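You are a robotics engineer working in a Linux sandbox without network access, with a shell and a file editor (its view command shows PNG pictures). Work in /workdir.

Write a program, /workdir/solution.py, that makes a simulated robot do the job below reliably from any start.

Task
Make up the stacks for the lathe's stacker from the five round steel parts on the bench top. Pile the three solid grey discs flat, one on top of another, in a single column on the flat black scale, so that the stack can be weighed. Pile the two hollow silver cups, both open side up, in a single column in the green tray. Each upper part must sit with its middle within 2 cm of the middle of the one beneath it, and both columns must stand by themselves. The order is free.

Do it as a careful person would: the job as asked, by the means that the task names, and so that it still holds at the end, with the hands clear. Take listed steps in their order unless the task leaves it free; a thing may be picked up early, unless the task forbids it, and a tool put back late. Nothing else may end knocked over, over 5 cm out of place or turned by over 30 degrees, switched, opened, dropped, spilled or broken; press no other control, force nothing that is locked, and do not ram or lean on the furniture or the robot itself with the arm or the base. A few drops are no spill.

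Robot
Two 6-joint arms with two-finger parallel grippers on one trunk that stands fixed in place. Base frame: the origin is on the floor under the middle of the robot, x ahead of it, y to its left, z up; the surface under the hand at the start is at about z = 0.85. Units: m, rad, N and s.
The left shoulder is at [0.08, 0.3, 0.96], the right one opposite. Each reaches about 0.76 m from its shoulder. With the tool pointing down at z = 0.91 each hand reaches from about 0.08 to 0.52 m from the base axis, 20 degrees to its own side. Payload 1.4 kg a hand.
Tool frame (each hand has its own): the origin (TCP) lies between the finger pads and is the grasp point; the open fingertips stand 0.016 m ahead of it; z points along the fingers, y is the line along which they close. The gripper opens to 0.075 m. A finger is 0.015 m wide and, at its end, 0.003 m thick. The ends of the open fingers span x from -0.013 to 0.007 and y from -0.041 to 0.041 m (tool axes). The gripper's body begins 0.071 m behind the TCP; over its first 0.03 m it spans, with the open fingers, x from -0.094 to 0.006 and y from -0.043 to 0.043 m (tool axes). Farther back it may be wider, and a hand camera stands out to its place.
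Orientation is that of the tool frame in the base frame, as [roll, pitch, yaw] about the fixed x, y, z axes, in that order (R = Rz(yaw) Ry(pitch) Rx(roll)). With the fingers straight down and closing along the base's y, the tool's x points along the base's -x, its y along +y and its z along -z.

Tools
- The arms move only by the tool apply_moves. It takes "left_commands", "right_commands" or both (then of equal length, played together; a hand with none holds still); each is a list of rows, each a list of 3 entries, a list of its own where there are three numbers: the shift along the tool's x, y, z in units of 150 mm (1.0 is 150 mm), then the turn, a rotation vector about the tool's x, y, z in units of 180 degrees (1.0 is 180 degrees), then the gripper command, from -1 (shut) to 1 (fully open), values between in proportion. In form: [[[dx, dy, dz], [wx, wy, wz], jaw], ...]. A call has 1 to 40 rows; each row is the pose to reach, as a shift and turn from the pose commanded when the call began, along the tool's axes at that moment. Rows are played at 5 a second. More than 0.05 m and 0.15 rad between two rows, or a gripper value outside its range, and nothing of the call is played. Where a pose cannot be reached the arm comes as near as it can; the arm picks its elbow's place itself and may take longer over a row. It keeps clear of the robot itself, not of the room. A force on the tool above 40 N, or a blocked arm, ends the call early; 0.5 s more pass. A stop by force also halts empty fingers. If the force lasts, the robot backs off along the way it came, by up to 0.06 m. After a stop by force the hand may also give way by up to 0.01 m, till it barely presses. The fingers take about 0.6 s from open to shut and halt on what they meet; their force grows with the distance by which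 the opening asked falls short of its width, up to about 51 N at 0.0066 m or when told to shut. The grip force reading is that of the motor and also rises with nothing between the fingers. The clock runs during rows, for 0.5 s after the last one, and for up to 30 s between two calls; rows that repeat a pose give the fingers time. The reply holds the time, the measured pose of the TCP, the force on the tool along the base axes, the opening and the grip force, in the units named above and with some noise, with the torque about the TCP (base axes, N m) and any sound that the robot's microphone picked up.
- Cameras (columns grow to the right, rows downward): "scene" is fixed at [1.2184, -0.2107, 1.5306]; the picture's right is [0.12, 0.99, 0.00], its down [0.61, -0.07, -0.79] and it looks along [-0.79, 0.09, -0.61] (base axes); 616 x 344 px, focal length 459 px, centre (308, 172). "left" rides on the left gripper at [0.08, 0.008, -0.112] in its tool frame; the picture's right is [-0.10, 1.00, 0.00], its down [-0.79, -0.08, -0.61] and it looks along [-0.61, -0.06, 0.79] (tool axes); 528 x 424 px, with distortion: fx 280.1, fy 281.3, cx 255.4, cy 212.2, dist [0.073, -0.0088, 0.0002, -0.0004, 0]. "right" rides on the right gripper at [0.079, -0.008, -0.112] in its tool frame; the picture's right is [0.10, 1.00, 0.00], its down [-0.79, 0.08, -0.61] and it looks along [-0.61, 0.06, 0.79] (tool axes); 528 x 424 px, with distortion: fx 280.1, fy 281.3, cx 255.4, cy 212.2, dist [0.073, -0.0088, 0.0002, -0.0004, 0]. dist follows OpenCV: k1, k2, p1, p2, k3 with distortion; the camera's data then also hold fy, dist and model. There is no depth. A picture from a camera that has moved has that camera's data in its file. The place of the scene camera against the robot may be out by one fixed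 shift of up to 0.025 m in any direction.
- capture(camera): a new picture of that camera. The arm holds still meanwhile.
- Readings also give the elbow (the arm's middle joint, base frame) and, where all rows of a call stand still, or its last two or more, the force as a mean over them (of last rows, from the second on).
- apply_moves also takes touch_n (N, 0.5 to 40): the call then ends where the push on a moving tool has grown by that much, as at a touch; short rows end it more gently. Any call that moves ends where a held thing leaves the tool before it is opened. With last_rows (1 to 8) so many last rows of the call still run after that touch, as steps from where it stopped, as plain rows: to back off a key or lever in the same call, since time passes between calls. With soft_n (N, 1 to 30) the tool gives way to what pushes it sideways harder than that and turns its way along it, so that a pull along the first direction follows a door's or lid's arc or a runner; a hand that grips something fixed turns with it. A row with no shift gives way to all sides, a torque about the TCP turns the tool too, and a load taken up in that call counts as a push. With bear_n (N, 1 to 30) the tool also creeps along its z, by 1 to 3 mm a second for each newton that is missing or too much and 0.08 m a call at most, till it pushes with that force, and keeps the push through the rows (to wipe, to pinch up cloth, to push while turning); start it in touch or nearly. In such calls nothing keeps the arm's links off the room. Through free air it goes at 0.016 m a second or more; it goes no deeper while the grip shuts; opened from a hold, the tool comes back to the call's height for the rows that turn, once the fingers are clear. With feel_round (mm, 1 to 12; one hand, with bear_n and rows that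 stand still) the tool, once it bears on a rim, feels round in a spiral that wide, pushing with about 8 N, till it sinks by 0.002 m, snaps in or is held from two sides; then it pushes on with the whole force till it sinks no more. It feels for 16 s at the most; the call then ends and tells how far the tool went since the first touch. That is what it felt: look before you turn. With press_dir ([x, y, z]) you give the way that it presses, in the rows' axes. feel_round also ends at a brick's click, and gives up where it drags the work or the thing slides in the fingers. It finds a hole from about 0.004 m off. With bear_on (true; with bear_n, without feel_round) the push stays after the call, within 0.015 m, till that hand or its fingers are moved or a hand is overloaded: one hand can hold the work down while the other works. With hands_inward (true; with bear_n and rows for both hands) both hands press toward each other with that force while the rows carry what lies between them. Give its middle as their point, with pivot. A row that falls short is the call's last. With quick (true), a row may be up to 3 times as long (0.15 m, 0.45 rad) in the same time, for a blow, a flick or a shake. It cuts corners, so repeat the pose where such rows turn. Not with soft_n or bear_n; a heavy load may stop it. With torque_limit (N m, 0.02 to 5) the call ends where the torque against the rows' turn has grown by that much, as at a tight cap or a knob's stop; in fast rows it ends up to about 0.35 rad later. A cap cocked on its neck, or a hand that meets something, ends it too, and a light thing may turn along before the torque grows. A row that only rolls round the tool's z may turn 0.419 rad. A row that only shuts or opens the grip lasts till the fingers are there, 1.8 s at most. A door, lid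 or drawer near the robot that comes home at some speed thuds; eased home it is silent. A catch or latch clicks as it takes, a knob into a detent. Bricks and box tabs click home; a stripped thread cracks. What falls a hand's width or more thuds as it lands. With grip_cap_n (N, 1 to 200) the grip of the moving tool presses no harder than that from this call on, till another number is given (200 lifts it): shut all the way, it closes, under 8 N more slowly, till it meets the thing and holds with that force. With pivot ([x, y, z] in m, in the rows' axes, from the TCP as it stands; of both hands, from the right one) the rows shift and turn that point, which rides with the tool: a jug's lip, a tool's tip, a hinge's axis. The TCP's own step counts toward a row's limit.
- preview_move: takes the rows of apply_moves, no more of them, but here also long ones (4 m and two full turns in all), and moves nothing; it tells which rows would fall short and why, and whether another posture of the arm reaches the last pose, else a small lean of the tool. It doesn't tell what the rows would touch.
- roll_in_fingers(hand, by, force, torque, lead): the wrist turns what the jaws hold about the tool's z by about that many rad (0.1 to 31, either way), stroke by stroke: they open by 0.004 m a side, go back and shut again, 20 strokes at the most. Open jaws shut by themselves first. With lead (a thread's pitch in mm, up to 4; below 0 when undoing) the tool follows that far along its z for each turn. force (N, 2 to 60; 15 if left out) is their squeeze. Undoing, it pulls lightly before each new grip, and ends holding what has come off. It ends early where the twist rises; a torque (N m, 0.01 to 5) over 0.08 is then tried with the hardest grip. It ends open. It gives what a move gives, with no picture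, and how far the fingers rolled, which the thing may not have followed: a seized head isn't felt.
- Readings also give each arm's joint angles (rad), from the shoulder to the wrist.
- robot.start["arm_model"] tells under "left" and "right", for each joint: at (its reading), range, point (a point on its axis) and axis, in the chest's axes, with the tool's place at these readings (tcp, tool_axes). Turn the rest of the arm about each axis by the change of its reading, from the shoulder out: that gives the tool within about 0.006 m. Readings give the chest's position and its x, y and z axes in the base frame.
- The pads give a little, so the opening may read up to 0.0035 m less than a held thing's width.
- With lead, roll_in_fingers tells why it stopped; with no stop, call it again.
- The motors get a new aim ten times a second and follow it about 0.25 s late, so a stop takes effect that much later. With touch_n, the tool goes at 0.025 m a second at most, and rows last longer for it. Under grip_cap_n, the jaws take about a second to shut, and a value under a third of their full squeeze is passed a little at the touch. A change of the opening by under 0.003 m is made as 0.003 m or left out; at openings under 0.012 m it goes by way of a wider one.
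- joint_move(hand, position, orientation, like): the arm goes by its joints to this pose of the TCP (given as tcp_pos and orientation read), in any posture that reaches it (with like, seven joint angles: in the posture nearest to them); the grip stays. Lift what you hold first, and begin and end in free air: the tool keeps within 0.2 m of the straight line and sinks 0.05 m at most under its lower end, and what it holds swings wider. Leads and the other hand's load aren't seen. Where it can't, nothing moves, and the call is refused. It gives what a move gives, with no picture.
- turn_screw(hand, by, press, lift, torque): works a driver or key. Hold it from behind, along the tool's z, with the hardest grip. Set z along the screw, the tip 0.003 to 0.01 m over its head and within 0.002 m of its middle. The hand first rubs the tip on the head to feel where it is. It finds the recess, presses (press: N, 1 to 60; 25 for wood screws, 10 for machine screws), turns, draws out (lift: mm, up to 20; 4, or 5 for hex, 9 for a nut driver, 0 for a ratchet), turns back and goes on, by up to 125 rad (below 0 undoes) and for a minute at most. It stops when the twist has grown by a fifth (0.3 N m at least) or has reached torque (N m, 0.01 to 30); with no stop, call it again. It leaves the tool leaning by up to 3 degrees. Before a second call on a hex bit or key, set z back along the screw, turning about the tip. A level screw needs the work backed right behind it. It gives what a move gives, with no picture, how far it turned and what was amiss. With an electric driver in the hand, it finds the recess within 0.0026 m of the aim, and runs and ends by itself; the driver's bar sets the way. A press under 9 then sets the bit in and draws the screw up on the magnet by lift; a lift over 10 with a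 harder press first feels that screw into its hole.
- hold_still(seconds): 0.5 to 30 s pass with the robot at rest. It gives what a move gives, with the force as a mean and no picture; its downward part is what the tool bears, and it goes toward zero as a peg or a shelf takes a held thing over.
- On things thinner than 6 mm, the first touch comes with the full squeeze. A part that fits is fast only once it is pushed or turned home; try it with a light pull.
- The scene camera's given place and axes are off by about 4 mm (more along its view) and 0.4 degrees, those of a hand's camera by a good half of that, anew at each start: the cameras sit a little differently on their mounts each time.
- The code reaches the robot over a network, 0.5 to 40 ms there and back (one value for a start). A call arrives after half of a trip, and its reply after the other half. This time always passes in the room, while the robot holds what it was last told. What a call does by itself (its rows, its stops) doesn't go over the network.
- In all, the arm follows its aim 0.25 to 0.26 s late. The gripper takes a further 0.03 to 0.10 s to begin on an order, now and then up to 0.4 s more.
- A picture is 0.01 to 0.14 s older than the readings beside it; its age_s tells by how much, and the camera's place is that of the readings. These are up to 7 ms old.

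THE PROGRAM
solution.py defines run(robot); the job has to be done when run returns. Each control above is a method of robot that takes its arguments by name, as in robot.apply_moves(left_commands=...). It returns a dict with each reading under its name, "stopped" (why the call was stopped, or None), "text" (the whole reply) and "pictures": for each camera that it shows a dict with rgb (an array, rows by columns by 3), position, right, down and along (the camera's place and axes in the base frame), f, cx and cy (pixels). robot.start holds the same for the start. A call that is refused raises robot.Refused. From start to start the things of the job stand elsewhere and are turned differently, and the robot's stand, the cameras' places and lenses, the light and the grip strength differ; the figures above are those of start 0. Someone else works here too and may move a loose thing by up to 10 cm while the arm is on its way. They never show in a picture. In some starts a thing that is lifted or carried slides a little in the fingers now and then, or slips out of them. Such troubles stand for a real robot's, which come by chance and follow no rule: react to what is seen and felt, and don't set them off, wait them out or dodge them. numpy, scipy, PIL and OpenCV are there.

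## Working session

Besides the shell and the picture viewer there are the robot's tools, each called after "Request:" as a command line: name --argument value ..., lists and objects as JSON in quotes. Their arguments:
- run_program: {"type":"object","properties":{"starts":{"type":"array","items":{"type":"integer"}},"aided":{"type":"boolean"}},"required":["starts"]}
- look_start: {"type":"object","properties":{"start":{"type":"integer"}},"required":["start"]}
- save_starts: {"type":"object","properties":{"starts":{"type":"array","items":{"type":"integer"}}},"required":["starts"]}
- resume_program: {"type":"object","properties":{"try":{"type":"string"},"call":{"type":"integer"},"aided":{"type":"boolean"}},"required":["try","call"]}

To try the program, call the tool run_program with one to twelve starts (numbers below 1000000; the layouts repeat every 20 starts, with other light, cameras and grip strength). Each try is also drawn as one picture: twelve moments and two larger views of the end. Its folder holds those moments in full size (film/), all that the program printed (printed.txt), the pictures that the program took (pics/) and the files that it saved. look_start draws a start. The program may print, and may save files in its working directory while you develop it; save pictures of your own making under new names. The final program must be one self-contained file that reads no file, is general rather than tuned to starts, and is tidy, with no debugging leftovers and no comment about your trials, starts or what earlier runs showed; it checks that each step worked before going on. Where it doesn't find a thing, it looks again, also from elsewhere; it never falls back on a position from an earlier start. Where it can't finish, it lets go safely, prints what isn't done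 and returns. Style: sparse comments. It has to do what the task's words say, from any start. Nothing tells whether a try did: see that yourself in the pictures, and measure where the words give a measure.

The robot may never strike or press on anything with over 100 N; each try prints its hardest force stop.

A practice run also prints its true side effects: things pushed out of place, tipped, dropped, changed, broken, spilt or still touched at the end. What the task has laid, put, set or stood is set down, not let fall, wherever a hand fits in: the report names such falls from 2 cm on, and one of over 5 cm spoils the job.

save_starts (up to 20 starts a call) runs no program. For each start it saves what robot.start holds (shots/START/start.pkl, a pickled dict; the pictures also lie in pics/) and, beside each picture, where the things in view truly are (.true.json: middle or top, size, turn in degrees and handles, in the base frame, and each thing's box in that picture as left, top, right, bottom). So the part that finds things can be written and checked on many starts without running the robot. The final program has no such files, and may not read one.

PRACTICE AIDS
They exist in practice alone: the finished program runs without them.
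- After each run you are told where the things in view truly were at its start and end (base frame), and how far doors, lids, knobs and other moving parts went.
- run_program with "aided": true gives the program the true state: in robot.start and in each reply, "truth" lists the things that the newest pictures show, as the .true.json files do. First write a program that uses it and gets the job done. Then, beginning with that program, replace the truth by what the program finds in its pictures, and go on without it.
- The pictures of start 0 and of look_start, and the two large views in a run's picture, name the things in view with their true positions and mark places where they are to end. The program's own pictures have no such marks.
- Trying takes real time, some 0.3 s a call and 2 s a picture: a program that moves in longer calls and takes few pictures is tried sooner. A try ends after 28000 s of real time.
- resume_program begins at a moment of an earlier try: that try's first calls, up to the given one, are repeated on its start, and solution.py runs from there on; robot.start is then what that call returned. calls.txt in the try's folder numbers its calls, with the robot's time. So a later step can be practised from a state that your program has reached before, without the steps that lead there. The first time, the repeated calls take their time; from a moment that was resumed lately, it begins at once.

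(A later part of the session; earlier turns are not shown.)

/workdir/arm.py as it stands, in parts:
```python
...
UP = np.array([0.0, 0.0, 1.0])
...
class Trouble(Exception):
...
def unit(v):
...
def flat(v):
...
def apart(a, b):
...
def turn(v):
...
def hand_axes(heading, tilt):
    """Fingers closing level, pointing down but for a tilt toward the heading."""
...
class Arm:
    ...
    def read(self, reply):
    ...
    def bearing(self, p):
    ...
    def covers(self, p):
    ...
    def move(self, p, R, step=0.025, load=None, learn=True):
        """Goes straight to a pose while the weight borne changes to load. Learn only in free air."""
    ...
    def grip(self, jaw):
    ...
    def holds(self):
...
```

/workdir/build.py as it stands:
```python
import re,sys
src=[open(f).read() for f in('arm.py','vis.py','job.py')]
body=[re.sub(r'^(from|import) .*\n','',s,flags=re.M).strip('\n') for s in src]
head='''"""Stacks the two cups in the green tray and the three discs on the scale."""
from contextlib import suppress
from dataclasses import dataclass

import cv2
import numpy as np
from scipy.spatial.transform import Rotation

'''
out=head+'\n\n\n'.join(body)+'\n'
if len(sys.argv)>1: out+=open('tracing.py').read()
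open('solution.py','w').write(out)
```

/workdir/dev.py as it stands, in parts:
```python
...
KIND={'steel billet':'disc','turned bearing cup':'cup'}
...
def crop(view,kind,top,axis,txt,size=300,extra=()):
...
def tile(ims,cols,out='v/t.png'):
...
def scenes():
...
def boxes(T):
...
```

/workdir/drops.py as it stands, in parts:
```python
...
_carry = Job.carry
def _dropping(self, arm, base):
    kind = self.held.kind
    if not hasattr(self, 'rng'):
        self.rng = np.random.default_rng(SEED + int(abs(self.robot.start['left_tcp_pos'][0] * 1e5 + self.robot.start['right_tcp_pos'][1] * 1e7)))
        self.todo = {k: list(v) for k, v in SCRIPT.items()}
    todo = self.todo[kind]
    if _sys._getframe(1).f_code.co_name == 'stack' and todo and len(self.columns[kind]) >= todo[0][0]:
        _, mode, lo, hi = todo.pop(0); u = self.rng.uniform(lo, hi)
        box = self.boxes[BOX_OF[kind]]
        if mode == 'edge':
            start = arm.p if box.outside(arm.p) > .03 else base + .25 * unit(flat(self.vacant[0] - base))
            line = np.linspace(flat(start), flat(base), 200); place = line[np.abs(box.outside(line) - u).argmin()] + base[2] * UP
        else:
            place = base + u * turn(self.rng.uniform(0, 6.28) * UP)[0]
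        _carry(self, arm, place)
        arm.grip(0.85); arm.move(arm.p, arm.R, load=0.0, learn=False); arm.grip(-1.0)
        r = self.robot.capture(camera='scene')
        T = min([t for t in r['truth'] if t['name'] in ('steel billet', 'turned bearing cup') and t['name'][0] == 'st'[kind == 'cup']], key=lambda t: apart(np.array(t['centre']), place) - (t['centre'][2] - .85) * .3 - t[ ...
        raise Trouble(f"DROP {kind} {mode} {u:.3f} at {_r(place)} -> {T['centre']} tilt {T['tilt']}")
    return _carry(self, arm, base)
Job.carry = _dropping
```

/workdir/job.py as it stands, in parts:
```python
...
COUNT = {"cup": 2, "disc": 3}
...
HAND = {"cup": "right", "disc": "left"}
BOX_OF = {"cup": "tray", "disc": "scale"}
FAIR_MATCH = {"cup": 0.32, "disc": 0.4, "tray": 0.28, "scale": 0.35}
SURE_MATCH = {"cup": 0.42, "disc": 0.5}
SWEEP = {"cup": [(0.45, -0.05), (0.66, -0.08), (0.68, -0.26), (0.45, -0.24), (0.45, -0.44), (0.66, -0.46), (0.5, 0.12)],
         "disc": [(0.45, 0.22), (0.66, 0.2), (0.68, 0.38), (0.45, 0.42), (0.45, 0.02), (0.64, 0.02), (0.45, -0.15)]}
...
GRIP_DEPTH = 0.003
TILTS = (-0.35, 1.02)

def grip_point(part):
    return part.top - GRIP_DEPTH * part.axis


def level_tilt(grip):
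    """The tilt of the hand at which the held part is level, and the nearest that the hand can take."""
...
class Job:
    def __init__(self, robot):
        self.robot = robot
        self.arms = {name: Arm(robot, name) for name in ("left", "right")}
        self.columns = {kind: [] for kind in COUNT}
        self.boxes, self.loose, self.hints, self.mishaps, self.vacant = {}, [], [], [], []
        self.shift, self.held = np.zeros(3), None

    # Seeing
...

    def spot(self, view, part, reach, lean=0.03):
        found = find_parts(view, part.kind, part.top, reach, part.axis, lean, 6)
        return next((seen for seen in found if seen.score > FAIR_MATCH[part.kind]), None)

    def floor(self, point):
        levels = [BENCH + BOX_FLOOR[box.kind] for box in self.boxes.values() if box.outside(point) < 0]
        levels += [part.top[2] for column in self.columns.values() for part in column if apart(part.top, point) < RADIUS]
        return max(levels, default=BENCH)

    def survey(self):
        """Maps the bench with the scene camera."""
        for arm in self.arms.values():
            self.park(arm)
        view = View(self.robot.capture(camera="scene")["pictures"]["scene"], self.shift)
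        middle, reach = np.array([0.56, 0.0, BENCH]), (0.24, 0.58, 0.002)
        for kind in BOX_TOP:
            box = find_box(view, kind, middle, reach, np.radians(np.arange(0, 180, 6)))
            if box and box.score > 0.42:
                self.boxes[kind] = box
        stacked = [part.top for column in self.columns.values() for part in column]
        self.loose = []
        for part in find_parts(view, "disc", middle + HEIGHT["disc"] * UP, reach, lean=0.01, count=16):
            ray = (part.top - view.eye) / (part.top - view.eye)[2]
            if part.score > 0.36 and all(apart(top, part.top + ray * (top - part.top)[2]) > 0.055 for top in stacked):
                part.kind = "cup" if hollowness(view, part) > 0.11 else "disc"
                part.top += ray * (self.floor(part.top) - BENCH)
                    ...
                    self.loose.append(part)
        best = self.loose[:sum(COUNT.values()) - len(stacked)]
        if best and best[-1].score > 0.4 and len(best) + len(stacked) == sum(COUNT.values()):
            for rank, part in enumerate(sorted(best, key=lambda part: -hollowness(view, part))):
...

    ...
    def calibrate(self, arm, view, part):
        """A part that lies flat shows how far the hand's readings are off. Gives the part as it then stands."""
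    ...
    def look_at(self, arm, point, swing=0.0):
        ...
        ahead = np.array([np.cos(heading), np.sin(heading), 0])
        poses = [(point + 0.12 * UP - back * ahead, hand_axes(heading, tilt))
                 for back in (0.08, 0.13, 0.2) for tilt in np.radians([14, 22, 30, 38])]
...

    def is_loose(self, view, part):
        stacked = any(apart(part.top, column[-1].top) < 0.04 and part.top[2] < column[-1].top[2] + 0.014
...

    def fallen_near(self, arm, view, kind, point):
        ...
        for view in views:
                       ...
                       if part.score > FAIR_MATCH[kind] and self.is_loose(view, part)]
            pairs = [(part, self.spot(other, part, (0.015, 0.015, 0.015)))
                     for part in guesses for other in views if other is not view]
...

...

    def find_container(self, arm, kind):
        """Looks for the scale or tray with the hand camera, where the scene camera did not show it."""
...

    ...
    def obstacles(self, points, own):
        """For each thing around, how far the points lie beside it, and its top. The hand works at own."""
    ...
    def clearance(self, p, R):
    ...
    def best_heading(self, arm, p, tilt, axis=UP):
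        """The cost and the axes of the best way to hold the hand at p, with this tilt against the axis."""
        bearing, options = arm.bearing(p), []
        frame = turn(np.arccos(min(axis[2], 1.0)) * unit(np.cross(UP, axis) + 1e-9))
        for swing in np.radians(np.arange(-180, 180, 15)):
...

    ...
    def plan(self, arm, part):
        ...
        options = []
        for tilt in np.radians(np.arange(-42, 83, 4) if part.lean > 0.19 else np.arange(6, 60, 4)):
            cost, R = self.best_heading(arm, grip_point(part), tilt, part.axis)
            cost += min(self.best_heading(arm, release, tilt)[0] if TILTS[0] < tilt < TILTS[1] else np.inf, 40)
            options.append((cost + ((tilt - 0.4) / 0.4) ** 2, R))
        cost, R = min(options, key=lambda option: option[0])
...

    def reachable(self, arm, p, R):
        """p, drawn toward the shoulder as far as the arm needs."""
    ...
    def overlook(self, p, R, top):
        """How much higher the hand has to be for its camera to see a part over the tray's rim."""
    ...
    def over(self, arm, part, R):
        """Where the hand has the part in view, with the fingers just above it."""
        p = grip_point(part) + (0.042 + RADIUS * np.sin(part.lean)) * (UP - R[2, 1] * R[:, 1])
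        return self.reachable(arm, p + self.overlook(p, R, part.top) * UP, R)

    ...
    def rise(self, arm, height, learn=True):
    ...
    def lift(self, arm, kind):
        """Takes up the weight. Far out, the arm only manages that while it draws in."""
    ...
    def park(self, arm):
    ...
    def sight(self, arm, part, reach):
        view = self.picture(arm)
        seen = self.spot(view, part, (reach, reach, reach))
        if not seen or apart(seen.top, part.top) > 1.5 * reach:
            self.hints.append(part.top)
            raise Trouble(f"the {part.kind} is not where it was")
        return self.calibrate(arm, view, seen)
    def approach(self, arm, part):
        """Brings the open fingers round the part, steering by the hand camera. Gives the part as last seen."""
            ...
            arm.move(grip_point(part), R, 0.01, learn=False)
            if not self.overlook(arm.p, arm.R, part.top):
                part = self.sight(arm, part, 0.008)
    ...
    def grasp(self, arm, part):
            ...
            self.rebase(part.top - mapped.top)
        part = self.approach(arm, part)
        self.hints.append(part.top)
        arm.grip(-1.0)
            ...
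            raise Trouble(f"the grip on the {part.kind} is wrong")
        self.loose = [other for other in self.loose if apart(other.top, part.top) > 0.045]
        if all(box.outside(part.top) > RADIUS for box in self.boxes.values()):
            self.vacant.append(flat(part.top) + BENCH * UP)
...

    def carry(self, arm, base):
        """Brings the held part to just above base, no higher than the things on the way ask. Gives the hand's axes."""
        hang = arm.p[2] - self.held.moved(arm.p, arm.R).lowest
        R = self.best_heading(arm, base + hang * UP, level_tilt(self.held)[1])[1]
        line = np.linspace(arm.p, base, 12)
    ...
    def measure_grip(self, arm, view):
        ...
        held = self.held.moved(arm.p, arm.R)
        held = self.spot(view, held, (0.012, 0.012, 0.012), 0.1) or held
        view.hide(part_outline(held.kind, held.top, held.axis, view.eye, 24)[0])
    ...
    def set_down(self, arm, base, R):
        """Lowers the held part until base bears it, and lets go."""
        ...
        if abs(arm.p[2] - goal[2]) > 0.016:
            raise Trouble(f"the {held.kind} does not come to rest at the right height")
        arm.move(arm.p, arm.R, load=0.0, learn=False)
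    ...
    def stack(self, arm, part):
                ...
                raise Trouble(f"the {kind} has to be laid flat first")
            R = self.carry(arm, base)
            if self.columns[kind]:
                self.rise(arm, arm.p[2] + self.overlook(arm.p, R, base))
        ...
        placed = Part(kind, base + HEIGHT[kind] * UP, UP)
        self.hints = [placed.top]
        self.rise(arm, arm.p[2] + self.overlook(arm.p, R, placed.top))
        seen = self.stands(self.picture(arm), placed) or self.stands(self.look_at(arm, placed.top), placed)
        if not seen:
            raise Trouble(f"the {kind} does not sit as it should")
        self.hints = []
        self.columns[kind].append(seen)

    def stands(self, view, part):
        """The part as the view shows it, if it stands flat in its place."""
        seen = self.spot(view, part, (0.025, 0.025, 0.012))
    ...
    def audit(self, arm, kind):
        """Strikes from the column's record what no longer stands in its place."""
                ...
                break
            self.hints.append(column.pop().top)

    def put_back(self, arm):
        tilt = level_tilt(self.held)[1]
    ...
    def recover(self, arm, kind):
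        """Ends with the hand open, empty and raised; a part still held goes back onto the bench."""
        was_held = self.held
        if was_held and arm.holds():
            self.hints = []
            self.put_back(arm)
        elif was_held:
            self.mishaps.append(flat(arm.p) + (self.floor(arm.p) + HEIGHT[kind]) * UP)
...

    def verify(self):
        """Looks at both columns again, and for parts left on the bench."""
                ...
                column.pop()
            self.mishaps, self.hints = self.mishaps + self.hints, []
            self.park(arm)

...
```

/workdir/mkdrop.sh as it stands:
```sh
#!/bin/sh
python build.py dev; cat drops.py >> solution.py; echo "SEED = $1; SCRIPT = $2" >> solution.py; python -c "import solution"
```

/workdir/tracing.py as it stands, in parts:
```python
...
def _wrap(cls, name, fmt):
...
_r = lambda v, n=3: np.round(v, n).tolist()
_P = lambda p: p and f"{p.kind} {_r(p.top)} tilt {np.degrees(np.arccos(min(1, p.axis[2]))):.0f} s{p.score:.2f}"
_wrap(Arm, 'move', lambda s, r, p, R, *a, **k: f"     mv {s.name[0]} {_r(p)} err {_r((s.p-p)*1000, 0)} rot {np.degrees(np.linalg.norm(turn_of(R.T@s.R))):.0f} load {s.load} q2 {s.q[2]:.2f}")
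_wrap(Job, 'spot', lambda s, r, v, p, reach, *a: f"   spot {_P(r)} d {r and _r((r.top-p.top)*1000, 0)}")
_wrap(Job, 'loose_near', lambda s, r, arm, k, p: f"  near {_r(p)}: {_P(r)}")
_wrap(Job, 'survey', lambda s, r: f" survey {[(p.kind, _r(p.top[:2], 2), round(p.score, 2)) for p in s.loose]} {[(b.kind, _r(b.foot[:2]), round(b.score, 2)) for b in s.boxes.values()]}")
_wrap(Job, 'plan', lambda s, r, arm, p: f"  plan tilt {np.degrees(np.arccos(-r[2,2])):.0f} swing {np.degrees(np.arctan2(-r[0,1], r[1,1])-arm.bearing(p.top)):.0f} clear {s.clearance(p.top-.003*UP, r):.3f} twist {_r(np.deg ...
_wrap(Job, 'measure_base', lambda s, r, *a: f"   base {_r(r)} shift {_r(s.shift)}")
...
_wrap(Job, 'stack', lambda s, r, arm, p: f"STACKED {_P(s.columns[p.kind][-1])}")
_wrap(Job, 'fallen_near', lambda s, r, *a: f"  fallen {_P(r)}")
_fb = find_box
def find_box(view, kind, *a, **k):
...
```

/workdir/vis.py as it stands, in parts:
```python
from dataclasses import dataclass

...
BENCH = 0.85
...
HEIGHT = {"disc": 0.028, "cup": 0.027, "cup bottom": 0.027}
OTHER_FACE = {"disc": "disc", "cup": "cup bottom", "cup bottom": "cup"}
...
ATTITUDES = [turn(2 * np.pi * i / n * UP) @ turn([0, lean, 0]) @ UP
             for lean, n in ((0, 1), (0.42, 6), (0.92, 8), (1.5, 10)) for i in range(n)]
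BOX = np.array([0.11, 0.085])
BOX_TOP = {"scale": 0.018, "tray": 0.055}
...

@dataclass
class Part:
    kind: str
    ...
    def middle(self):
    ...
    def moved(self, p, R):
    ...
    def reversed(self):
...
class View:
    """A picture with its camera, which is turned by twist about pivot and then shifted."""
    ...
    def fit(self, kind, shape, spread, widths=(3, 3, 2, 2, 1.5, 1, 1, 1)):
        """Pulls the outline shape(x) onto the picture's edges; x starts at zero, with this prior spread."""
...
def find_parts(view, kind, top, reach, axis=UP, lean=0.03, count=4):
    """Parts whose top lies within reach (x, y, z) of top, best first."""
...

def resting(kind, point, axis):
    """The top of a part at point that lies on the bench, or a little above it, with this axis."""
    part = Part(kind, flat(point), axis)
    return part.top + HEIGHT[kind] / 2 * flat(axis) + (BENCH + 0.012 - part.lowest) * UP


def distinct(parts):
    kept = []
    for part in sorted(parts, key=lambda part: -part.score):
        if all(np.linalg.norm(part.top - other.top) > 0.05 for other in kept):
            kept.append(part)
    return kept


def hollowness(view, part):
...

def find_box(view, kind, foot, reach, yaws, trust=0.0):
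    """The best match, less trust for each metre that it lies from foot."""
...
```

```bash
cd /workdir && cat > /tmp/sv.py <<'E'
import sys,glob,pickle,os,json; sys.path.insert(0,'/workdir')
from dev import *
cv2.setNumThreads(1)
def items():
    for n,p,T in scenes(): yield n,p,[t for t in T if t['name'] in KIND]
    for run in sorted(sum([glob.glob(f'runs/{a}*') for a in ('012','014','015','016','017')],[])):
        st,L=pickle.load(open(f'{run}/log.pkl','rb')); S=[(n,r) for n,cam,last,r in L if cam=='scene'][:1]
        for n,r in S: yield run[5:],r['pictures']['scene'],[t for t in r.get('truth',[]) if t['name'] in KIND]
out=[]
for i,(n,p,T) in enumerate(items()):
    if i%2!=int(sys.argv[1]) : continue
    V=View(p); F=find_parts(V,'disc',np.array([.56,0,.878]),(.24,.58,.002),lean=.01,count=16); R=[]
    for f in F[:8]:
        t=min(T,key=lambda t:apart(np.array(t['centre']),f.top),default=None)
        lab='?' if not T else KIND[t['name']] if apart(np.array(t['centre']),f.top)<.045 else 'none'
        c=find_parts(V,'cup',f.top,(.006,.006,.002),lean=.01,count=1)
        R.append((lab,f.score,hollowness(V,f),c[0].score if c else 0,f.top))
    out.append((n,R))
pickle.dump(out,open(f'/tmp/sv{sys.argv[1]}.pkl','wb'))
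E
export OMP_NUM_THREADS=1 OPENBLAS_NUM_THREADS=1; time (python /tmp/sv.py 0 & python /tmp/sv.py 1; wait); python - <<'E'
import pickle,numpy as np
D=sum([pickle.load(open(f'/tmp/sv{i}.pkl','rb')) for i in(0,1)],[])
for lab in('disc','cup','none'):
    X=np.array([r[1:4] for n,R in D for r in R if r[0]==lab]); print(lab,len(X)); 
    for j,nm in enumerate(('score','hollow','cupscore')): print('  ',nm,np.percentile(X[:,j],[0,5,25,50,75,95,100]).round(2))
    print('   ratio',np.percentile(X[:,2]/X[:,0],[0,5,25,50,75,95,100]).round(2))
for n,R in sorted(D,key=lambda d:d[0]):
    if n.startswith('017'): print(n,[(round(r[1],2),round(float(r[2]),2),round(r[3],2),round(float(r[4][1]),2)) for r in R[:6]])
E
```

```text
disc 132
   score [0.33 0.47 0.55 0.61 0.66 0.7  0.74]
   hollow [0.   0.01 0.01 0.02 0.03 0.09 0.4 ]
   cupscore [0.   0.35 0.4  0.46 0.5  0.56 0.63]
   ratio [0.   0.65 0.7  0.74 0.79 0.92 1.08]
cup 86
   score [0.33 0.39 0.46 0.57 0.64 0.72 0.75]
   hollow [0.05 0.11 0.19 0.25 0.32 0.38 0.43]
   cupscore [0.3  0.31 0.39 0.51 0.54 0.61 0.65]
   ratio [0.66 0.75 0.81 0.86 0.9  0.97 1.03]
none 134
   score [0.24 0.26 0.29 0.31 0.34 0.38 0.43]
   hollow [0.   0.01 0.04 0.07 0.2  0.58 1.3 ]
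   cupscore [-0.01  0.05  0.2   0.25  0.29  0.34  0.41]
   ratio [-0.04  0.19  0.69  0.78  0.88  1.1   1.38]
017_start34 [(0.55, 0.13, 0.4, -0.02), (0.53, 0.02, 0.43, 0.3), (0.5, 0.01, 0.39, 0.25), (0.5, 0.02, 0.44, 0.37), (0.42, 0.11, 0.27, -0.05), (0.29, 0.62, 0.24, 0.05)]
017_start35 [(0.7, 0.3, 0.62, -0.09), (0.65, 0.01, 0.49, 0.29), (0.56, 0.0, 0.38, 0.2), (0.54, 0.01, 0.41, 0.19), (0.54, 0.23, 0.46, -0.16), (0.33, 0.44, 0.22, 0.06)]
017_start36 [(0.71, 0.2, 0.55, -0.13), (0.67, 0.02, 0.59, 0.23), (0.62, 0.02, 0.48, 0.34), (0.56, 0.01, 0.39, 0.17), (0.37, 0.19, 0.35, -0.06), (0.34, 0.04, 0.27, 0.02)]
017_start39 [(0.52, 0.02, 0.44, 0.32), (0.49, 0.01, 0.38, 0.18), (0.42, 0.11, 0.31, -0.19), (0.41, 0.02, 0.38, 0.2), (0.4, 0.04, 0.29, -0.17), (0.32, 0.03, 0.36, -0.0)]
017_start44 [(0.68, 0.01, 0.47, 0.48), (0.64, 0.01, 0.47, 0.42), (0.52, 0.01, 0.37, 0.35), (0.48, 0.41, 0.4, -0.04), (0.37, 0.06, 0.34, 0.58), (0.33, 0.04, 0.33, -0.28)]
017_start46 [(0.54, 0.02, 0.48, 0.24), (0.49, 0.02, 0.43, 0.35), (0.43, 0.16, 0.34, -0.12), (0.4, 0.1, 0.33, -0.08), (0.38, 0.01, 0.31, 0.31), (0.33, 0.55, 0.24, 0.02)]
017_start47 [(0.67, 0.16, 0.52, -0.22), (0.64, 0.03, 0.56, 0.16), (0.54, 0.01, 0.38, 0.15), (0.54, 0.16, 0.37, -0.15), (0.53, 0.02, 0.44, 0.27), (0.32, 0.05, 0.19, -0.04)]
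017_start48 [(0.68, 0.32, 0.57, -0.15), (0.63, 0.02, 0.51, 0.28), (0.61, 0.01, 0.46, 0.17), (0.59, 0.01, 0.4, 0.18), (0.57, 0.25, 0.53, -0.26), (0.34, 0.08, 0.38, -0.48)]
real	0m14.866s
user	0m25.169s
sys	0m2.914s
```

```bash
cd /workdir && cat > /tmp/fc.py <<'E'
import sys,glob,pickle; sys.path.insert(0,'/workdir')
from dev import *
from collections import Counter
D=pickle.load(open('/tmp/featD.pkl','rb'))
S=lambda d,q: d['F'][q][0].score if d['F'][q] else 0
def ident(d,H,R,G):
    if not d['F']['disc']: return None
    p=S(d,'disc')
    if d['F']['disc'][1]>H and S(d,'cup')>R*p: return 'cup'
    return 'cup bottom' if S(d,'cup bottom')>G*p else 'disc'
for P in[(.08,.7,.83),(.07,.72,.84),(.06,.75,.85)]:
  for far in(0,1):
    print(P,far,sorted(Counter((d['kind'],str(ident(d,*P))) for d in D if (d['d']>.1)==far and max(S(d,q) for q in HEIGHT)>.42).items()))
ims=[]
for d in D:
    k=ident(d,.08,.7,.83)
    if max(S(d,q) for q in HEIGHT)>.42 and k!=d['kind']:
        p=(d['F']['disc'] or d['F']['cup'] or d['F']['cup bottom'])[0]
        ims.append(crop(View(d['pic']),'disc',p.top,p.axis,f"{d['run'][5:8]}_{d['run'][-2:]} {d['n']} d{d['d']:.2f}\n{d['kind']}>{k}\n"+' '.join(f"{S(d,q):.2f}" for q in HEIGHT)+f" h{d['F']['disc'][1] if d['F']['disc'] else 0:.2f}",195))
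tile(ims[:48],8)
E
python /tmp/fc.py
```

```text
(0.08, 0.7, 0.83) 0 [(('cup', 'cup'), 198), (('cup', 'cup bottom'), 1), (('cup', 'disc'), 1), (('cup bottom', 'cup'), 7), (('cup bottom', 'cup bottom'), 48), (('cup bottom', 'disc'), 4), (('disc', 'None'), 1), (('disc', 'cup'), 3), (('disc', 'cup bottom'), 2), (('disc', 'disc'), 207)]
(0.08, 0.7, 0.83) 1 [(('cup', 'cup'), 160), (('cup', 'cup bottom'), 1), (('cup bottom', 'None'), 1), (('cup bottom', 'cup'), 3), (('cup bottom', 'cup bottom'), 94), (('disc', 'cup'), 4), (('disc', 'cup bottom'), 1), (('disc', 'disc'), 161)]
(0.07, 0.72, 0.84) 0 [(('cup', 'cup'), 197), (('cup', 'disc'), 3), (('cup bottom', 'cup'), 5), (('cup bottom', 'cup bottom'), 49), (('cup bottom', 'disc'), 5), (('disc', 'None'), 1), (('disc', 'cup'), 4), (('disc', 'cup bottom'), 1), (('disc', 'disc'), 207)]
(0.07, 0.72, 0.84) 1 [(('cup', 'cup'), 159), (('cup', 'cup bottom'), 2), (('cup bottom', 'None'), 1), (('cup bottom', 'cup'), 1), (('cup bottom', 'cup bottom'), 96), (('disc', 'cup'), 4), (('disc', 'cup bottom'), 1), (('disc', 'disc'), 161)]
(0.06, 0.75, 0.85) 0 [(('cup', 'cup'), 197), (('cup', 'disc'), 3), (('cup bottom', 'cup'), 4), (('cup bottom', 'cup bottom'), 49), (('cup bottom', 'disc'), 6), (('disc', 'None'), 1), (('disc', 'cup'), 4), (('disc', 'disc'), 208)]
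(0.06, 0.75, 0.85) 1 [(('cup', 'cup'), 155), (('cup', 'cup bottom'), 6), (('cup bottom', 'None'), 1), (('cup bottom', 'cup bottom'), 97), (('disc', 'cup'), 4), (('disc', 'disc'), 162)]
```

View /workdir/v/t.png

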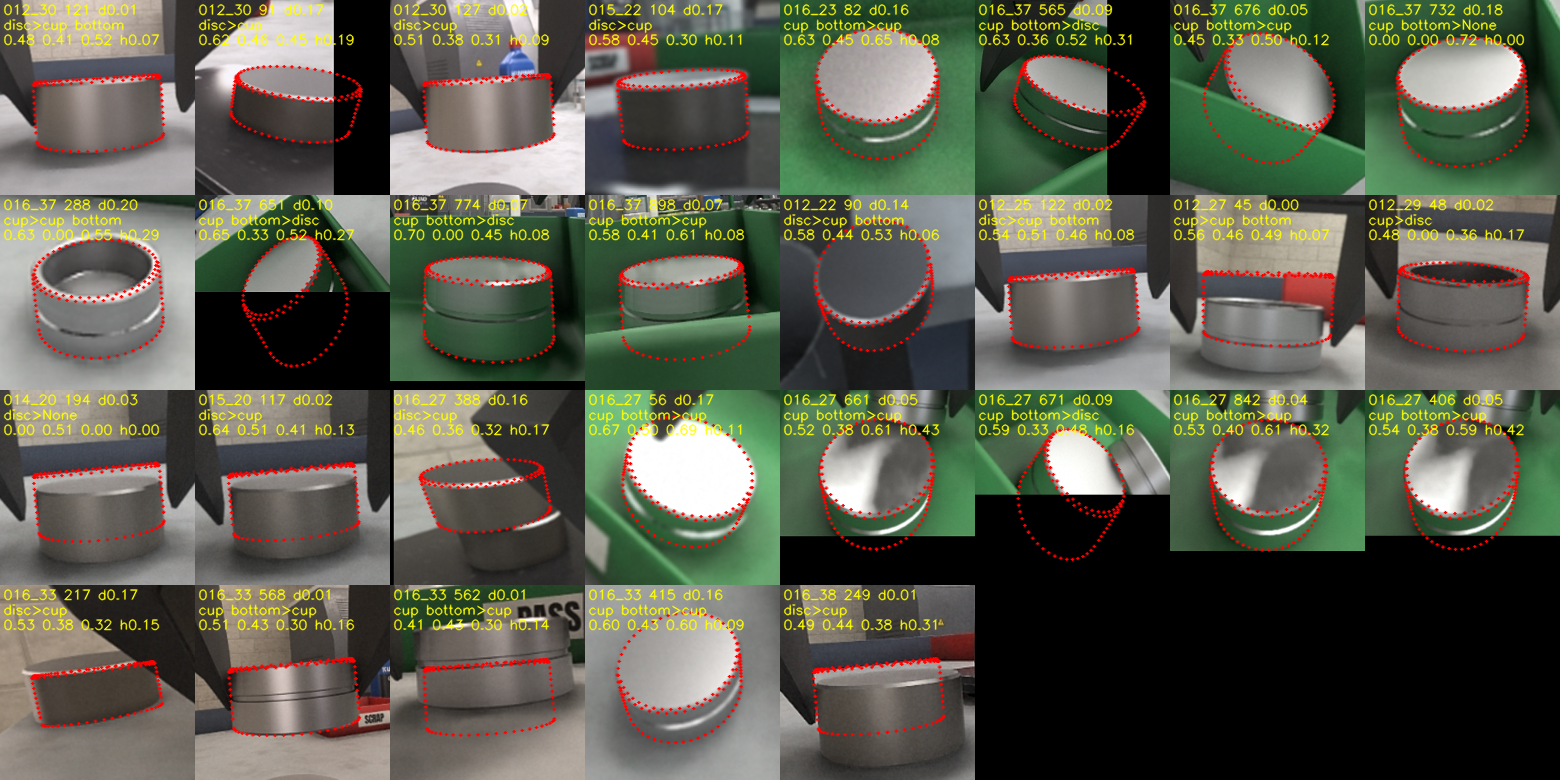

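```bash
cd /workdir && python - <<'E'
s=open('vis.py').read()
def rep(a,b,cnt=1):
    global s
    assert s.count(a)==cnt,(a,s.count(a)); s=s.replace(a,b)
rep('''def resting(kind, point, axis):
    """The top of a part at point that lies on the bench, or a little above it, with this axis."""
    part = Part(kind, flat(point), axis)
    return part.top + HEIGHT[kind] / 2 * flat(axis) + (BENCH + 0.012 - part.lowest) * UP


''','')
rep('''        if all(np.linalg.norm(part.top - other.top) > 0.05 for other in kept):
            kept.append(part)
    return kept

''','''        if all(np.linalg.norm(part.middle - other.middle) > 0.05 for other in kept):
            kept.append(part)
    return kept


def refind(view, part, reach, lean=0.03, count=6):
    """The best match near the part, by whichever face the view shows."""
    if part.axis @ (view.eye - part.middle) < 0:
        seen = refind(view, part.reversed(), reach, lean, count)
        return seen and seen.reversed()
    return next(iter(find_parts(view, part.kind, part.top, np.ones(3) * reach, part.axis, lean, count)), None)


def spot(view, part, reach, lean=0.03):
    seen = refind(view, part, reach, lean)
    return seen if seen and seen.score > FAIR_MATCH[part.kind] else None

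''')
rep('''def find_box(''','''def identify(view, part):
    """The part as the kind that it proves to be: a cup has a hollow in one face and a groove all round."""
    fits = [refind(view, Part(kind, part.top, part.axis), 0.025, 0.06) for kind in ("disc", "cup", "cup bottom")]
    plain, hollow, grooved = (fit.score if fit else 0.0 for fit in fits)
    if hollow > 0.73 * max(plain, grooved) and hollowness(view, fits[0] or part) > 0.08:
        return replace(part, kind="cup")
    return replace(part, kind="cup bottom").reversed() if grooved > 0.83 * plain else replace(part, kind="disc")


def credence(views, part):
    """How well all views bear the part out. Square-on or edge-on, its arcs merge and match too easily."""
    scores = []
    for view in views:
        seen = refind(view, part, 0.015, 0.01, 3) or replace(part, score=0.0)
        slant = np.arccos(abs(seen.axis @ unit(view.eye - seen.middle)))
        scores.append(seen.score * (0.6 + 0.4 * np.sin(2 * slant)))
    propped = min(abs(np.sin(2 * part.lean)), 0.6)
    return np.mean(scores) - propped / 6 - 3 * max(abs(part.lowest - BENCH - 0.007) - 0.015, 0)


def find_fallen(views, face, point):
    """Parts in any attitude around point, best first."""
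    found = {}
    for view in views:
        for axis in ATTITUDES:
            if axis @ unit(view.eye - point) > 0.15:
                height = BENCH + 0.012 - Part(face, np.zeros(3), axis).lowest
                for part in find_parts(view, face, flat(point) + height * UP, (0.12, 0.12, 0.02), axis, 0.2):
                    if part.score > 0.35 and part.axis @ unit(view.eye - part.middle) > 0.25:
                        found[replace(part, score=credence(views, part))] = view
    return [identify(found[part], part) for part in distinct(found) if part.score > 0.35]


def find_box(''')
rep('''@dataclass
class Part:''','''@dataclass(eq=False)
class Part:''')
rep('from dataclasses import dataclass','from dataclasses import dataclass, replace')
rep('''BOX = np.array''','''FAIR_MATCH = {"cup": 0.32, "disc": 0.4, "tray": 0.28, "scale": 0.35}
BOX = np.array''')
open('vis.py','w').write(s)
s=open('build.py').read(); rep('import dataclass','import dataclass, replace'); open('build.py','w').write(s)
E
cat > /tmp/ft.py <<'E'
import sys,glob,pickle,time,os; sys.path.insert(0,'/workdir')
from dev import *
cv2.setNumThreads(1)
for name in open('/tmp/subset.txt').read().split()[int(sys.argv[1])::2]:
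    c=pickle.load(open(f'/tmp/set/{name}.pkl','rb')); V=[View(*v) for v in c['views']]; t0=time.time()
    F=find_fallen(V,OTHER_FACE[c['kind']],c['point']); T=[t for t in c['truth'] if t['name'] in KIND]; out=[]; used=[]
    for q in F:
        t=min(T,key=lambda t:np.linalg.norm(np.array(t['centre'])-q.middle),default=None)
        d=np.linalg.norm(np.array(t['centre'])-q.middle) if t else 9
        lean=np.degrees(q.lean); tt=t and t['tilt']
        if t and KIND[t['name']]=='disc': tt=min(tt,180-tt); lean=min(lean,180-lean)
        lab='NONE' if d>.05 else 'KIND' if KIND[t['name']]!=q.kind else 'ok' if abs(lean-tt)<14 and d<.035 else 'BAD'
        if lab=='ok': used.append(t)
        out.append(f"{lab}:{q.kind}{lean:.0f}/{tt}@{q.score:.2f}")
    out+=[f"MISS{t['tilt']}" for t in T if t not in used and KIND[t['name']]==c['kind'] and apart(np.array(t['centre']),c['point'])<.08 and t['centre'][2]<.9]
    print(name[4:],c['kind'][0],round(time.time()-t0),*out,flush=True)
E
export OMP_NUM_THREADS=1 OPENBLAS_NUM_THREADS=1; (timeout 5000 python /tmp/ft.py 0 > /tmp/c0.txt 2>&1 &) ; (timeout 5000 python /tmp/ft.py 1 > /tmp/c1.txt 2>&1 &); sleep 100; cat /tmp/c0.txt /tmp/c1.txt
```

```text
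23_0052 c 38 ok:cup177/180@0.67
23_0245 d 24 ok:disc1/0@0.64 ok:disc89/90@0.53
23_0058 c 36 ok:cup178/180@0.66
23_0296 d 23 ok:disc1/0@0.64 MISS0
```

```bash
cd /workdir && python - <<'E'
import re
s=open('job.py').read()
def rep(a,b,cnt=1):
    global s
    assert s.count(a)==cnt,(a,s.count(a)); s=s.replace(a,b)
def between(a,b,new):
    global s
    i=s.index(a); j=s.index(b,i); s=s[:i]+new+s[j:]
rep('''FAIR_MATCH = {"cup": 0.32, "disc": 0.4, "tray": 0.28, "scale": 0.35}
''','')
rep('TILTS = (-0.35, 1.02)','TILTS = (0.0, 1.02)')
rep('''    return part.top - GRIP_DEPTH * part.axis
''','''    upper = part.reversed() if part.lean > 2.1 else part
    return upper.top - GRIP_DEPTH * upper.axis
''')
rep('''        self.boxes, self.loose, self.hints, self.mishaps, self.vacant = {}, [], [], [], []
        self.shift, self.held = np.zeros(3), None
''','''        self.boxes, self.loose, self.shift, self.held = {}, [], np.zeros(3), None
        # Places: to look at next, where a part may have tumbled, where a grasp failed, where a part was taken from.
        self.hints, self.mishaps, self.failures, self.vacant = [], [], [], []
''')
between('    def spot(self','    def floor(self','')
s=s.replace('self.spot(','spot(')
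rep('(0.012, 0.012, 0.012), 0.1)','0.012, 0.1)')
rep('(reach, reach, reach))','reach)')
rep('''        if best and best[-1].score > 0.4 and len(best) + len(stacked) == sum(COUNT.values()):''','''        if len(best) + len(stacked) == sum(COUNT.values()):''')
rep('hollowness(view, part) > 0.11 else','hollowness(view, part) > 0.08 else')
rep('part.score > 0.36 and all(apart(top','part.score > 0.35 and all(apart(top')
rep('''        poses = [(point + 0.12 * UP - back * ahead''','''        point = np.r_[point[:2], max(point[2], BENCH + HEIGHT["cup"])]
        poses = [(point + 0.12 * UP - back * ahead''')
between('    def is_loose(self','    def find_container','''    def to_fetch(self, arm, part):
        stacked = any(apart(part.middle, column[-1].top) < 0.04 and part.middle[2] < column[-1].top[2]
                      for column in self.columns.values() if column)
        return not stacked and arm.covers(part.top) and sum(apart(part.middle, p) < 0.02 for p in self.failures) < 4

    def loose_near(self, arm, kind, point, thorough=False):
        """The nearest loose part of this kind. A thorough search, from three sides, also finds it fallen over."""
        views = [self.look_at(arm, point)]
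        parts = [identify(views[0], part) for part in find_parts(views[0], kind, point, (0.11, 0.11, 0.03), UP, 0.06, 10)
                 if part.score > SURE_MATCH[kind] and self.to_fetch(arm, part)]
        parts = sorted((part for part in parts if part.kind == kind and part.lean < 1), key=lambda part: apart(part.top, point))
        if parts and (not thorough or apart(parts[0].top, point) < 0.05 and parts[0].lean < 0.19):
            return self.calibrate(arm, views[0], parts[0])
        if thorough:
            views += [self.look_at(arm, point, swing) for swing in (0.6, -0.6)]
            parts = [part for part in find_fallen(views, OTHER_FACE[kind], point)
                     if part.kind == kind and self.to_fetch(arm, part)] or parts
        return min(parts, key=lambda part: apart(part.middle, point), default=None)

    def places_to_look(self, arm, kind):
        while self.hints:
            place = self.hints.pop()
            yield place, any(apart(place, mishap) < 0.03 for mishap in self.mishaps)
        self.survey()
        likely = [part for part in self.loose if part.kind == kind][:COUNT[kind] - len(self.columns[kind])]
        mapped = sorted(self.loose, key=lambda part: (part not in likely, apart(part.top, arm.points[0])))
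        places = [part.top for part in mapped] + [np.array([x, y, BENCH + HEIGHT[kind]]) for x, y in SWEEP[kind]]
        yield from ((place, False) for place in places)
        yield from ((place, True) for place in self.mishaps[:-3:-1] + places)

    def find_loose(self, arm, kind):
        for place, thorough in self.places_to_look(arm, kind):
            part = arm.covers(place) and self.loose_near(arm, kind, place, thorough)
            if part and apart(part.middle, place) > 0.05:
                part = self.loose_near(arm, kind, grip_point(part), thorough)
            if part:
                return part
        return None

''')
rep('''turn(np.arccos(min(axis[2], 1.0)) * unit(np.cross(UP, axis) + 1e-9))''','''turn(np.arccos(np.clip(axis[2], -1, 1)) * unit(np.cross(UP, axis) + [1e-9, 0, 0]))''')
rep('np.arange(-42, 83, 4)','np.arange(-178, 180, 4)')
rep('''cost + ((tilt - 0.4) / 0.4) ** 2, R''','''cost + min(((tilt - 0.4) / 0.4) ** 2, 7.5 * abs(tilt)), R''')
rep('''    def reachable(self''','''    def free_places(self, arm):
        """Clear places on the bench: where parts stood, and along its front, where the hand can tilt both ways."""
        front = min(box.foot[0] - np.abs(turn(box.yaw * UP)[0, :2]) @ BOX for box in self.boxes.values())
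        sides = [box.foot[1] for box in self.boxes.values()]
        row = [np.array([front + 0.035, y, BENCH]) for y in np.arange(min(sides), max(sides), 0.04)]
        return [place for place in self.vacant + row
                if arm.covers(place) and all(beside > 0.05 for beside, _ in self.obstacles(place, np.zeros(3)))]

    def reachable(self''')
rep('''self.overlook(p, R, part.top) * UP, R)''','''self.overlook(p, R, grip_point(part)) * UP, R)''')
rep('''not self.overlook(arm.p, arm.R, part.top):''','''not self.overlook(arm.p, arm.R, grip_point(part)):''')
rep('''            self.hints.append(part.top)
            raise Trouble(f"the {part.kind} is not where''','''            self.hints.append(grip_point(part))
            raise Trouble(f"the {part.kind} is not where''')
rep('''        self.hints.append(part.top)
        arm.grip(-1.0)''','''        self.hints.append(grip_point(part))
        arm.grip(-1.0)''')
rep('def carry(self, arm, base):','def carry(self, arm, base, tilt):')
rep('base + hang * UP, level_tilt(self.held)[1])[1]','base + hang * UP, tilt)[1]')
rep('R = self.carry(arm, base)\n','R = self.carry(arm, base, level_tilt(self.held)[1])\n')
rep('''            raise Trouble(f"the {held.kind} does not come''','''            self.suspect(base)
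            raise Trouble(f"the {held.kind} does not come''')
rep('''        self.hints = [placed.top]
''','')
rep('''        if not seen:
            raise Trouble(f"the {kind} does not sit as it should")
        self.hints = []
''','''        self.hints = []
        if not seen:
            self.suspect(base)
            raise Trouble(f"the {kind} does not sit as it should")
''')
rep('''            self.hints.append(column.pop().top)
''','''            self.suspect(column.pop().top)
''')
between('    def put_back(self','    def verify(self','''    def suspect(self, point):
        self.mishaps.append(flat(point) + (self.floor(point) + HEIGHT["disc"]) * UP)
        self.hints.append(self.mishaps[-1])

    def put_back(self, arm):
        """Sets the held part on the bench: upright if the hand can turn it so far, else on its side, else as it was."""
        places, options = self.free_places(arm) or [flat(arm.p) + self.floor(arm.p) * UP], []
        for tilt in np.radians(np.arange(-54, 59, 4)):
            held = self.held.moved(0, hand_axes(0, tilt))
            quarters = round(2 * held.lean / np.pi)
            cost = 25 * quarters + ((held.lean - quarters * np.pi / 2) / 0.12) ** 2
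            options += [(cost + self.best_heading(arm, place - held.lowest * UP, tilt)[0] + 5 * apart(place, arm.p), place, tilt)
                        for place in places if cost < 60]
        _, place, tilt = min(options, key=lambda option: option[0])
        if arm.load < 1:
            self.lift(arm, self.held.kind)
        self.set_down(arm, place, self.carry(arm, place, tilt))
        self.suspect(place)

    def recover(self, arm, kind):
        """Ends with the hand open, empty and raised; a part still held goes back onto the bench."""
        was_held, earlier = self.held, self.hints
        if was_held:
            self.hints = []
            with suppress(Trouble):
                if arm.holds():
                    self.put_back(arm)
        if self.held:
            self.suspect(arm.p)
        self.let_go(arm)
        if was_held:
            self.hints += earlier[1:]
            self.audit(arm, kind)

    def let_go(self, arm):
        """What is still held is first lowered, in short steps, until something bears it."""
        height = np.inf
        while arm.holds() and arm.p[2] < height - 0.003:
            height = arm.p[2]
            arm.move(arm.p - 0.01 * UP, arm.R, learn=False)
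        arm.load, self.held = 0.0, None
        if arm.jaw < 1:
            arm.grip(1.0)
        self.rise(arm, 0.98)

    def build(self, kind):
        arm, column = self.arms[HAND[kind]], self.columns[kind]
        for _ in range(COUNT[kind] + 8):
            if len(column) == COUNT[kind]:
                break
            try:
                part = self.find_loose(arm, kind)
                if not part:
                    break
                if BOX_OF[kind] in self.boxes:
                    self.stack(arm, part)
                else:
                    self.hints.append(part.top)
                    self.find_container(arm, kind)
            except Trouble as trouble:
                print(f"Trying again: {trouble}")
                try:
                    self.recover(arm, kind)
                except Trouble:
                    self.let_go(arm)
        self.hints = []
        self.park(arm)

''')
rep('''        part = self.approach(arm, part)
''','''        self.failures.append(part.middle)
        part = self.approach(arm, part)
''')
rep('''        self.loose = [other for other in self.loose if apart(other.top, part.top) > 0.045]
''','''        self.failures.pop()
        self.loose = [other for other in self.loose if apart(other.top, part.top) > 0.045]
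''')
rep('''            self.mishaps, self.hints = self.mishaps + self.hints, []
''','''            self.hints = []
''')
open('job.py','w').write(s)
E
cat /tmp/c0.txt /tmp/c1.txt | wc -l
```

```text
8
```

```bash
cd /workdir && python - <<'E'
s=open('job.py').read()
def rep(a,b,cnt=1):
    global s
    assert s.count(a)==cnt,(a,s.count(a)); s=s.replace(a,b)
rep('''        was_held, earlier = self.held, self.hints
        if was_held:
            self.hints = []
            with suppress(Trouble):
                if arm.holds():
                    self.put_back(arm)
''','''        was_held = self.held
        if was_held and arm.holds():
            with suppress(Trouble):
                self.put_back(arm)
''')
rep('''            self.hints += earlier[1:]
''','')
rep('self.hints.pop()','self.hints.pop(0)')
rep('''        self.hints.append(grip_point(part))
        arm.grip(-1.0)
''','''        arm.grip(-1.0)
''')
rep('''            arm.grip(1.0)
            raise Trouble(f"the grip''','''            self.suspect(part.middle)
            raise Trouble(f"the grip''')
rep('while arm.holds() and arm.p[2] < height - 0.003:','while arm.holds() and BENCH + 0.01 < arm.p[2] < height - 0.003:')
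rep('''            self.suspect(part.middle)
            raise''','''            arm.grip(1.0)
            self.suspect(part.middle)
            raise''')
open('job.py','w').write(s)
s=open('tracing.py').read()
rep('''_wrap(Job, 'spot', lambda s, r, v, p, reach, *a: f"   spot {_P(r)} d {r and _r((r.top-p.top)*1000, 0)}")''','''_sp = spot
def spot(v, p, *a):
    r = _sp(v, p, *a); print(f"   spot {_P(r)} d {r and _r((r.top-p.top)*1000, 0)}"); return r
_ff = find_fallen
def find_fallen(*a):
    r = _ff(*a); print("  fallen", [_P(p) for p in r]); return r''')
rep('''lambda s, r, arm, k, p: f"  near {_r(p)}: {_P(r)}")''','''lambda s, r, arm, k, p, *a: f"  near {_r(p)} {a}: {_P(r)}")''')
rep('''_wrap(Job, 'fallen_near', lambda s, r, *a: f"  fallen {_P(r)}")
''','''_wrap(Job, 'carry', lambda s, r, arm, b, t: f"  carried to {_r(b)} tilt {np.degrees(t):.0f} swing {np.degrees(np.arctan2(-r[0,1], r[1,1])-arm.bearing(b)):.0f} lean {np.degrees(s.held.moved(0, r).lean):.0f}")
''')
rep('s.clearance(p.top-.003*UP, r)','s.clearance(grip_point(p), r)')
rep('np.degrees(np.arccos(-r[2,2])):.0f} swing {np.degrees(np.arctan2(-r[0,1], r[1,1])-arm.bearing(p.top))','np.degrees(np.arctan2(-r[2,0], -r[2,2])):.0f} rel {np.degrees(np.arctan2(-p.axis@r[:,0], -p.axis@r[:,2])):.0f} swing {np.degrees(np.arctan2(-r[0,1], r[1,1])-arm.bearing(p.top))')
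open('tracing.py','w').write(s)
s=open('drops.py').read()
rep('def _dropping(self, arm, base):','def _dropping(self, arm, base, tilt):')
rep('_carry(self, arm, place)','_carry(self, arm, place, tilt)')
rep('_carry(self, arm, base)','_carry(self, arm, base, tilt)')
rep("* .3 - t['tilt'] * .002)","* .3 - t['tilt'] * .002, default=dict(centre=None, tilt=None))")
open('drops.py','w').write(s)
E
python build.py dev && python -c "import solution"; for r in 23 27 31 33 37 38; do echo $r; grep -n -B3 -m1 'DROP cup' runs/016_start$r/trace.txt | grep -E 'DROP|capture' | cut -c1-170; done; sleep 400; cat /tmp/c0.txt /tmp/c1.txt | wc -l
```

```text
23
57-    #48 capture scene [([0.439, 0.274, 0.864], 0), ([0.636, 0.329, 0.864], 0), ([0.479, 0.365, 0.864], 0), ([0.498, -0.028, 0.863], 0), ([0.539, -0.375, 0.867], 180)]
58:Trying again: DROP cup edge -0.013 at [0.509, -0.298, 0.854] -> [0.539, -0.375, 0.867] tilt 180
27
26-    #25 capture scene [([0.477, 0.169, 0.864], 0), ([0.662, 0.159, 0.864], 0), ([0.611, 0.281, 0.864], 0), ([0.459, -0.493, 0.867], 180), ([0.693, -0.206, 0.863], 0)]
27:Trying again: DROP cup edge -0.009 at [0.483, -0.456, 0.854] -> [0.459, -0.493, 0.867] tilt 180
31
39-    #36 capture scene [([0.568, 0.289, 0.864], 0), ([0.669, 0.289, 0.864], 0), ([0.448, 0.368, 0.864], 0), ([0.457, -0.204, 0.867], 0), ([0.566, -0.084, 0.863], 0)]
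40:Trying again: DROP cup edge 0.002 at [0.456, -0.202, 0.854] -> [0.457, -0.204, 0.867] tilt 0
33
26-    #25 capture scene [([0.42, 0.412, 0.864], 0), ([0.63, 0.432, 0.864], 0), ([0.539, 0.352, 0.864], 0), ([0.5, -0.159, 0.863], 180), ([0.583, -0.065, 0.863], 0)]
27:Trying again: DROP cup edge 0.001 at [0.535, -0.249, 0.854] -> [0.5, -0.159, 0.863] tilt 180
37
40-    #34 capture scene [([0.434, 0.262, 0.864], 0), ([0.623, 0.293, 0.864], 0), ([0.487, 0.39, 0.864], 0), ([0.544, -0.178, 0.863], 0), ([0.593, -0.373, 0.867], 180)]
41:Trying again: DROP cup edge -0.011 at [0.586, -0.301, 0.854] -> [0.593, -0.373, 0.867] tilt 180
38
23-    #23 capture scene [([0.455, 0.228, 0.864], 0), ([0.605, 0.235, 0.864], 0), ([0.615, 0.335, 0.864], 0), ([0.444, -0.113, 0.863], 180), ([0.547, -0.151, 0.863], 0)]
24:Trying again: DROP cup edge 0.022 at [0.449, -0.18, 0.854] -> [0.444, -0.113, 0.863] tilt 180
33
```

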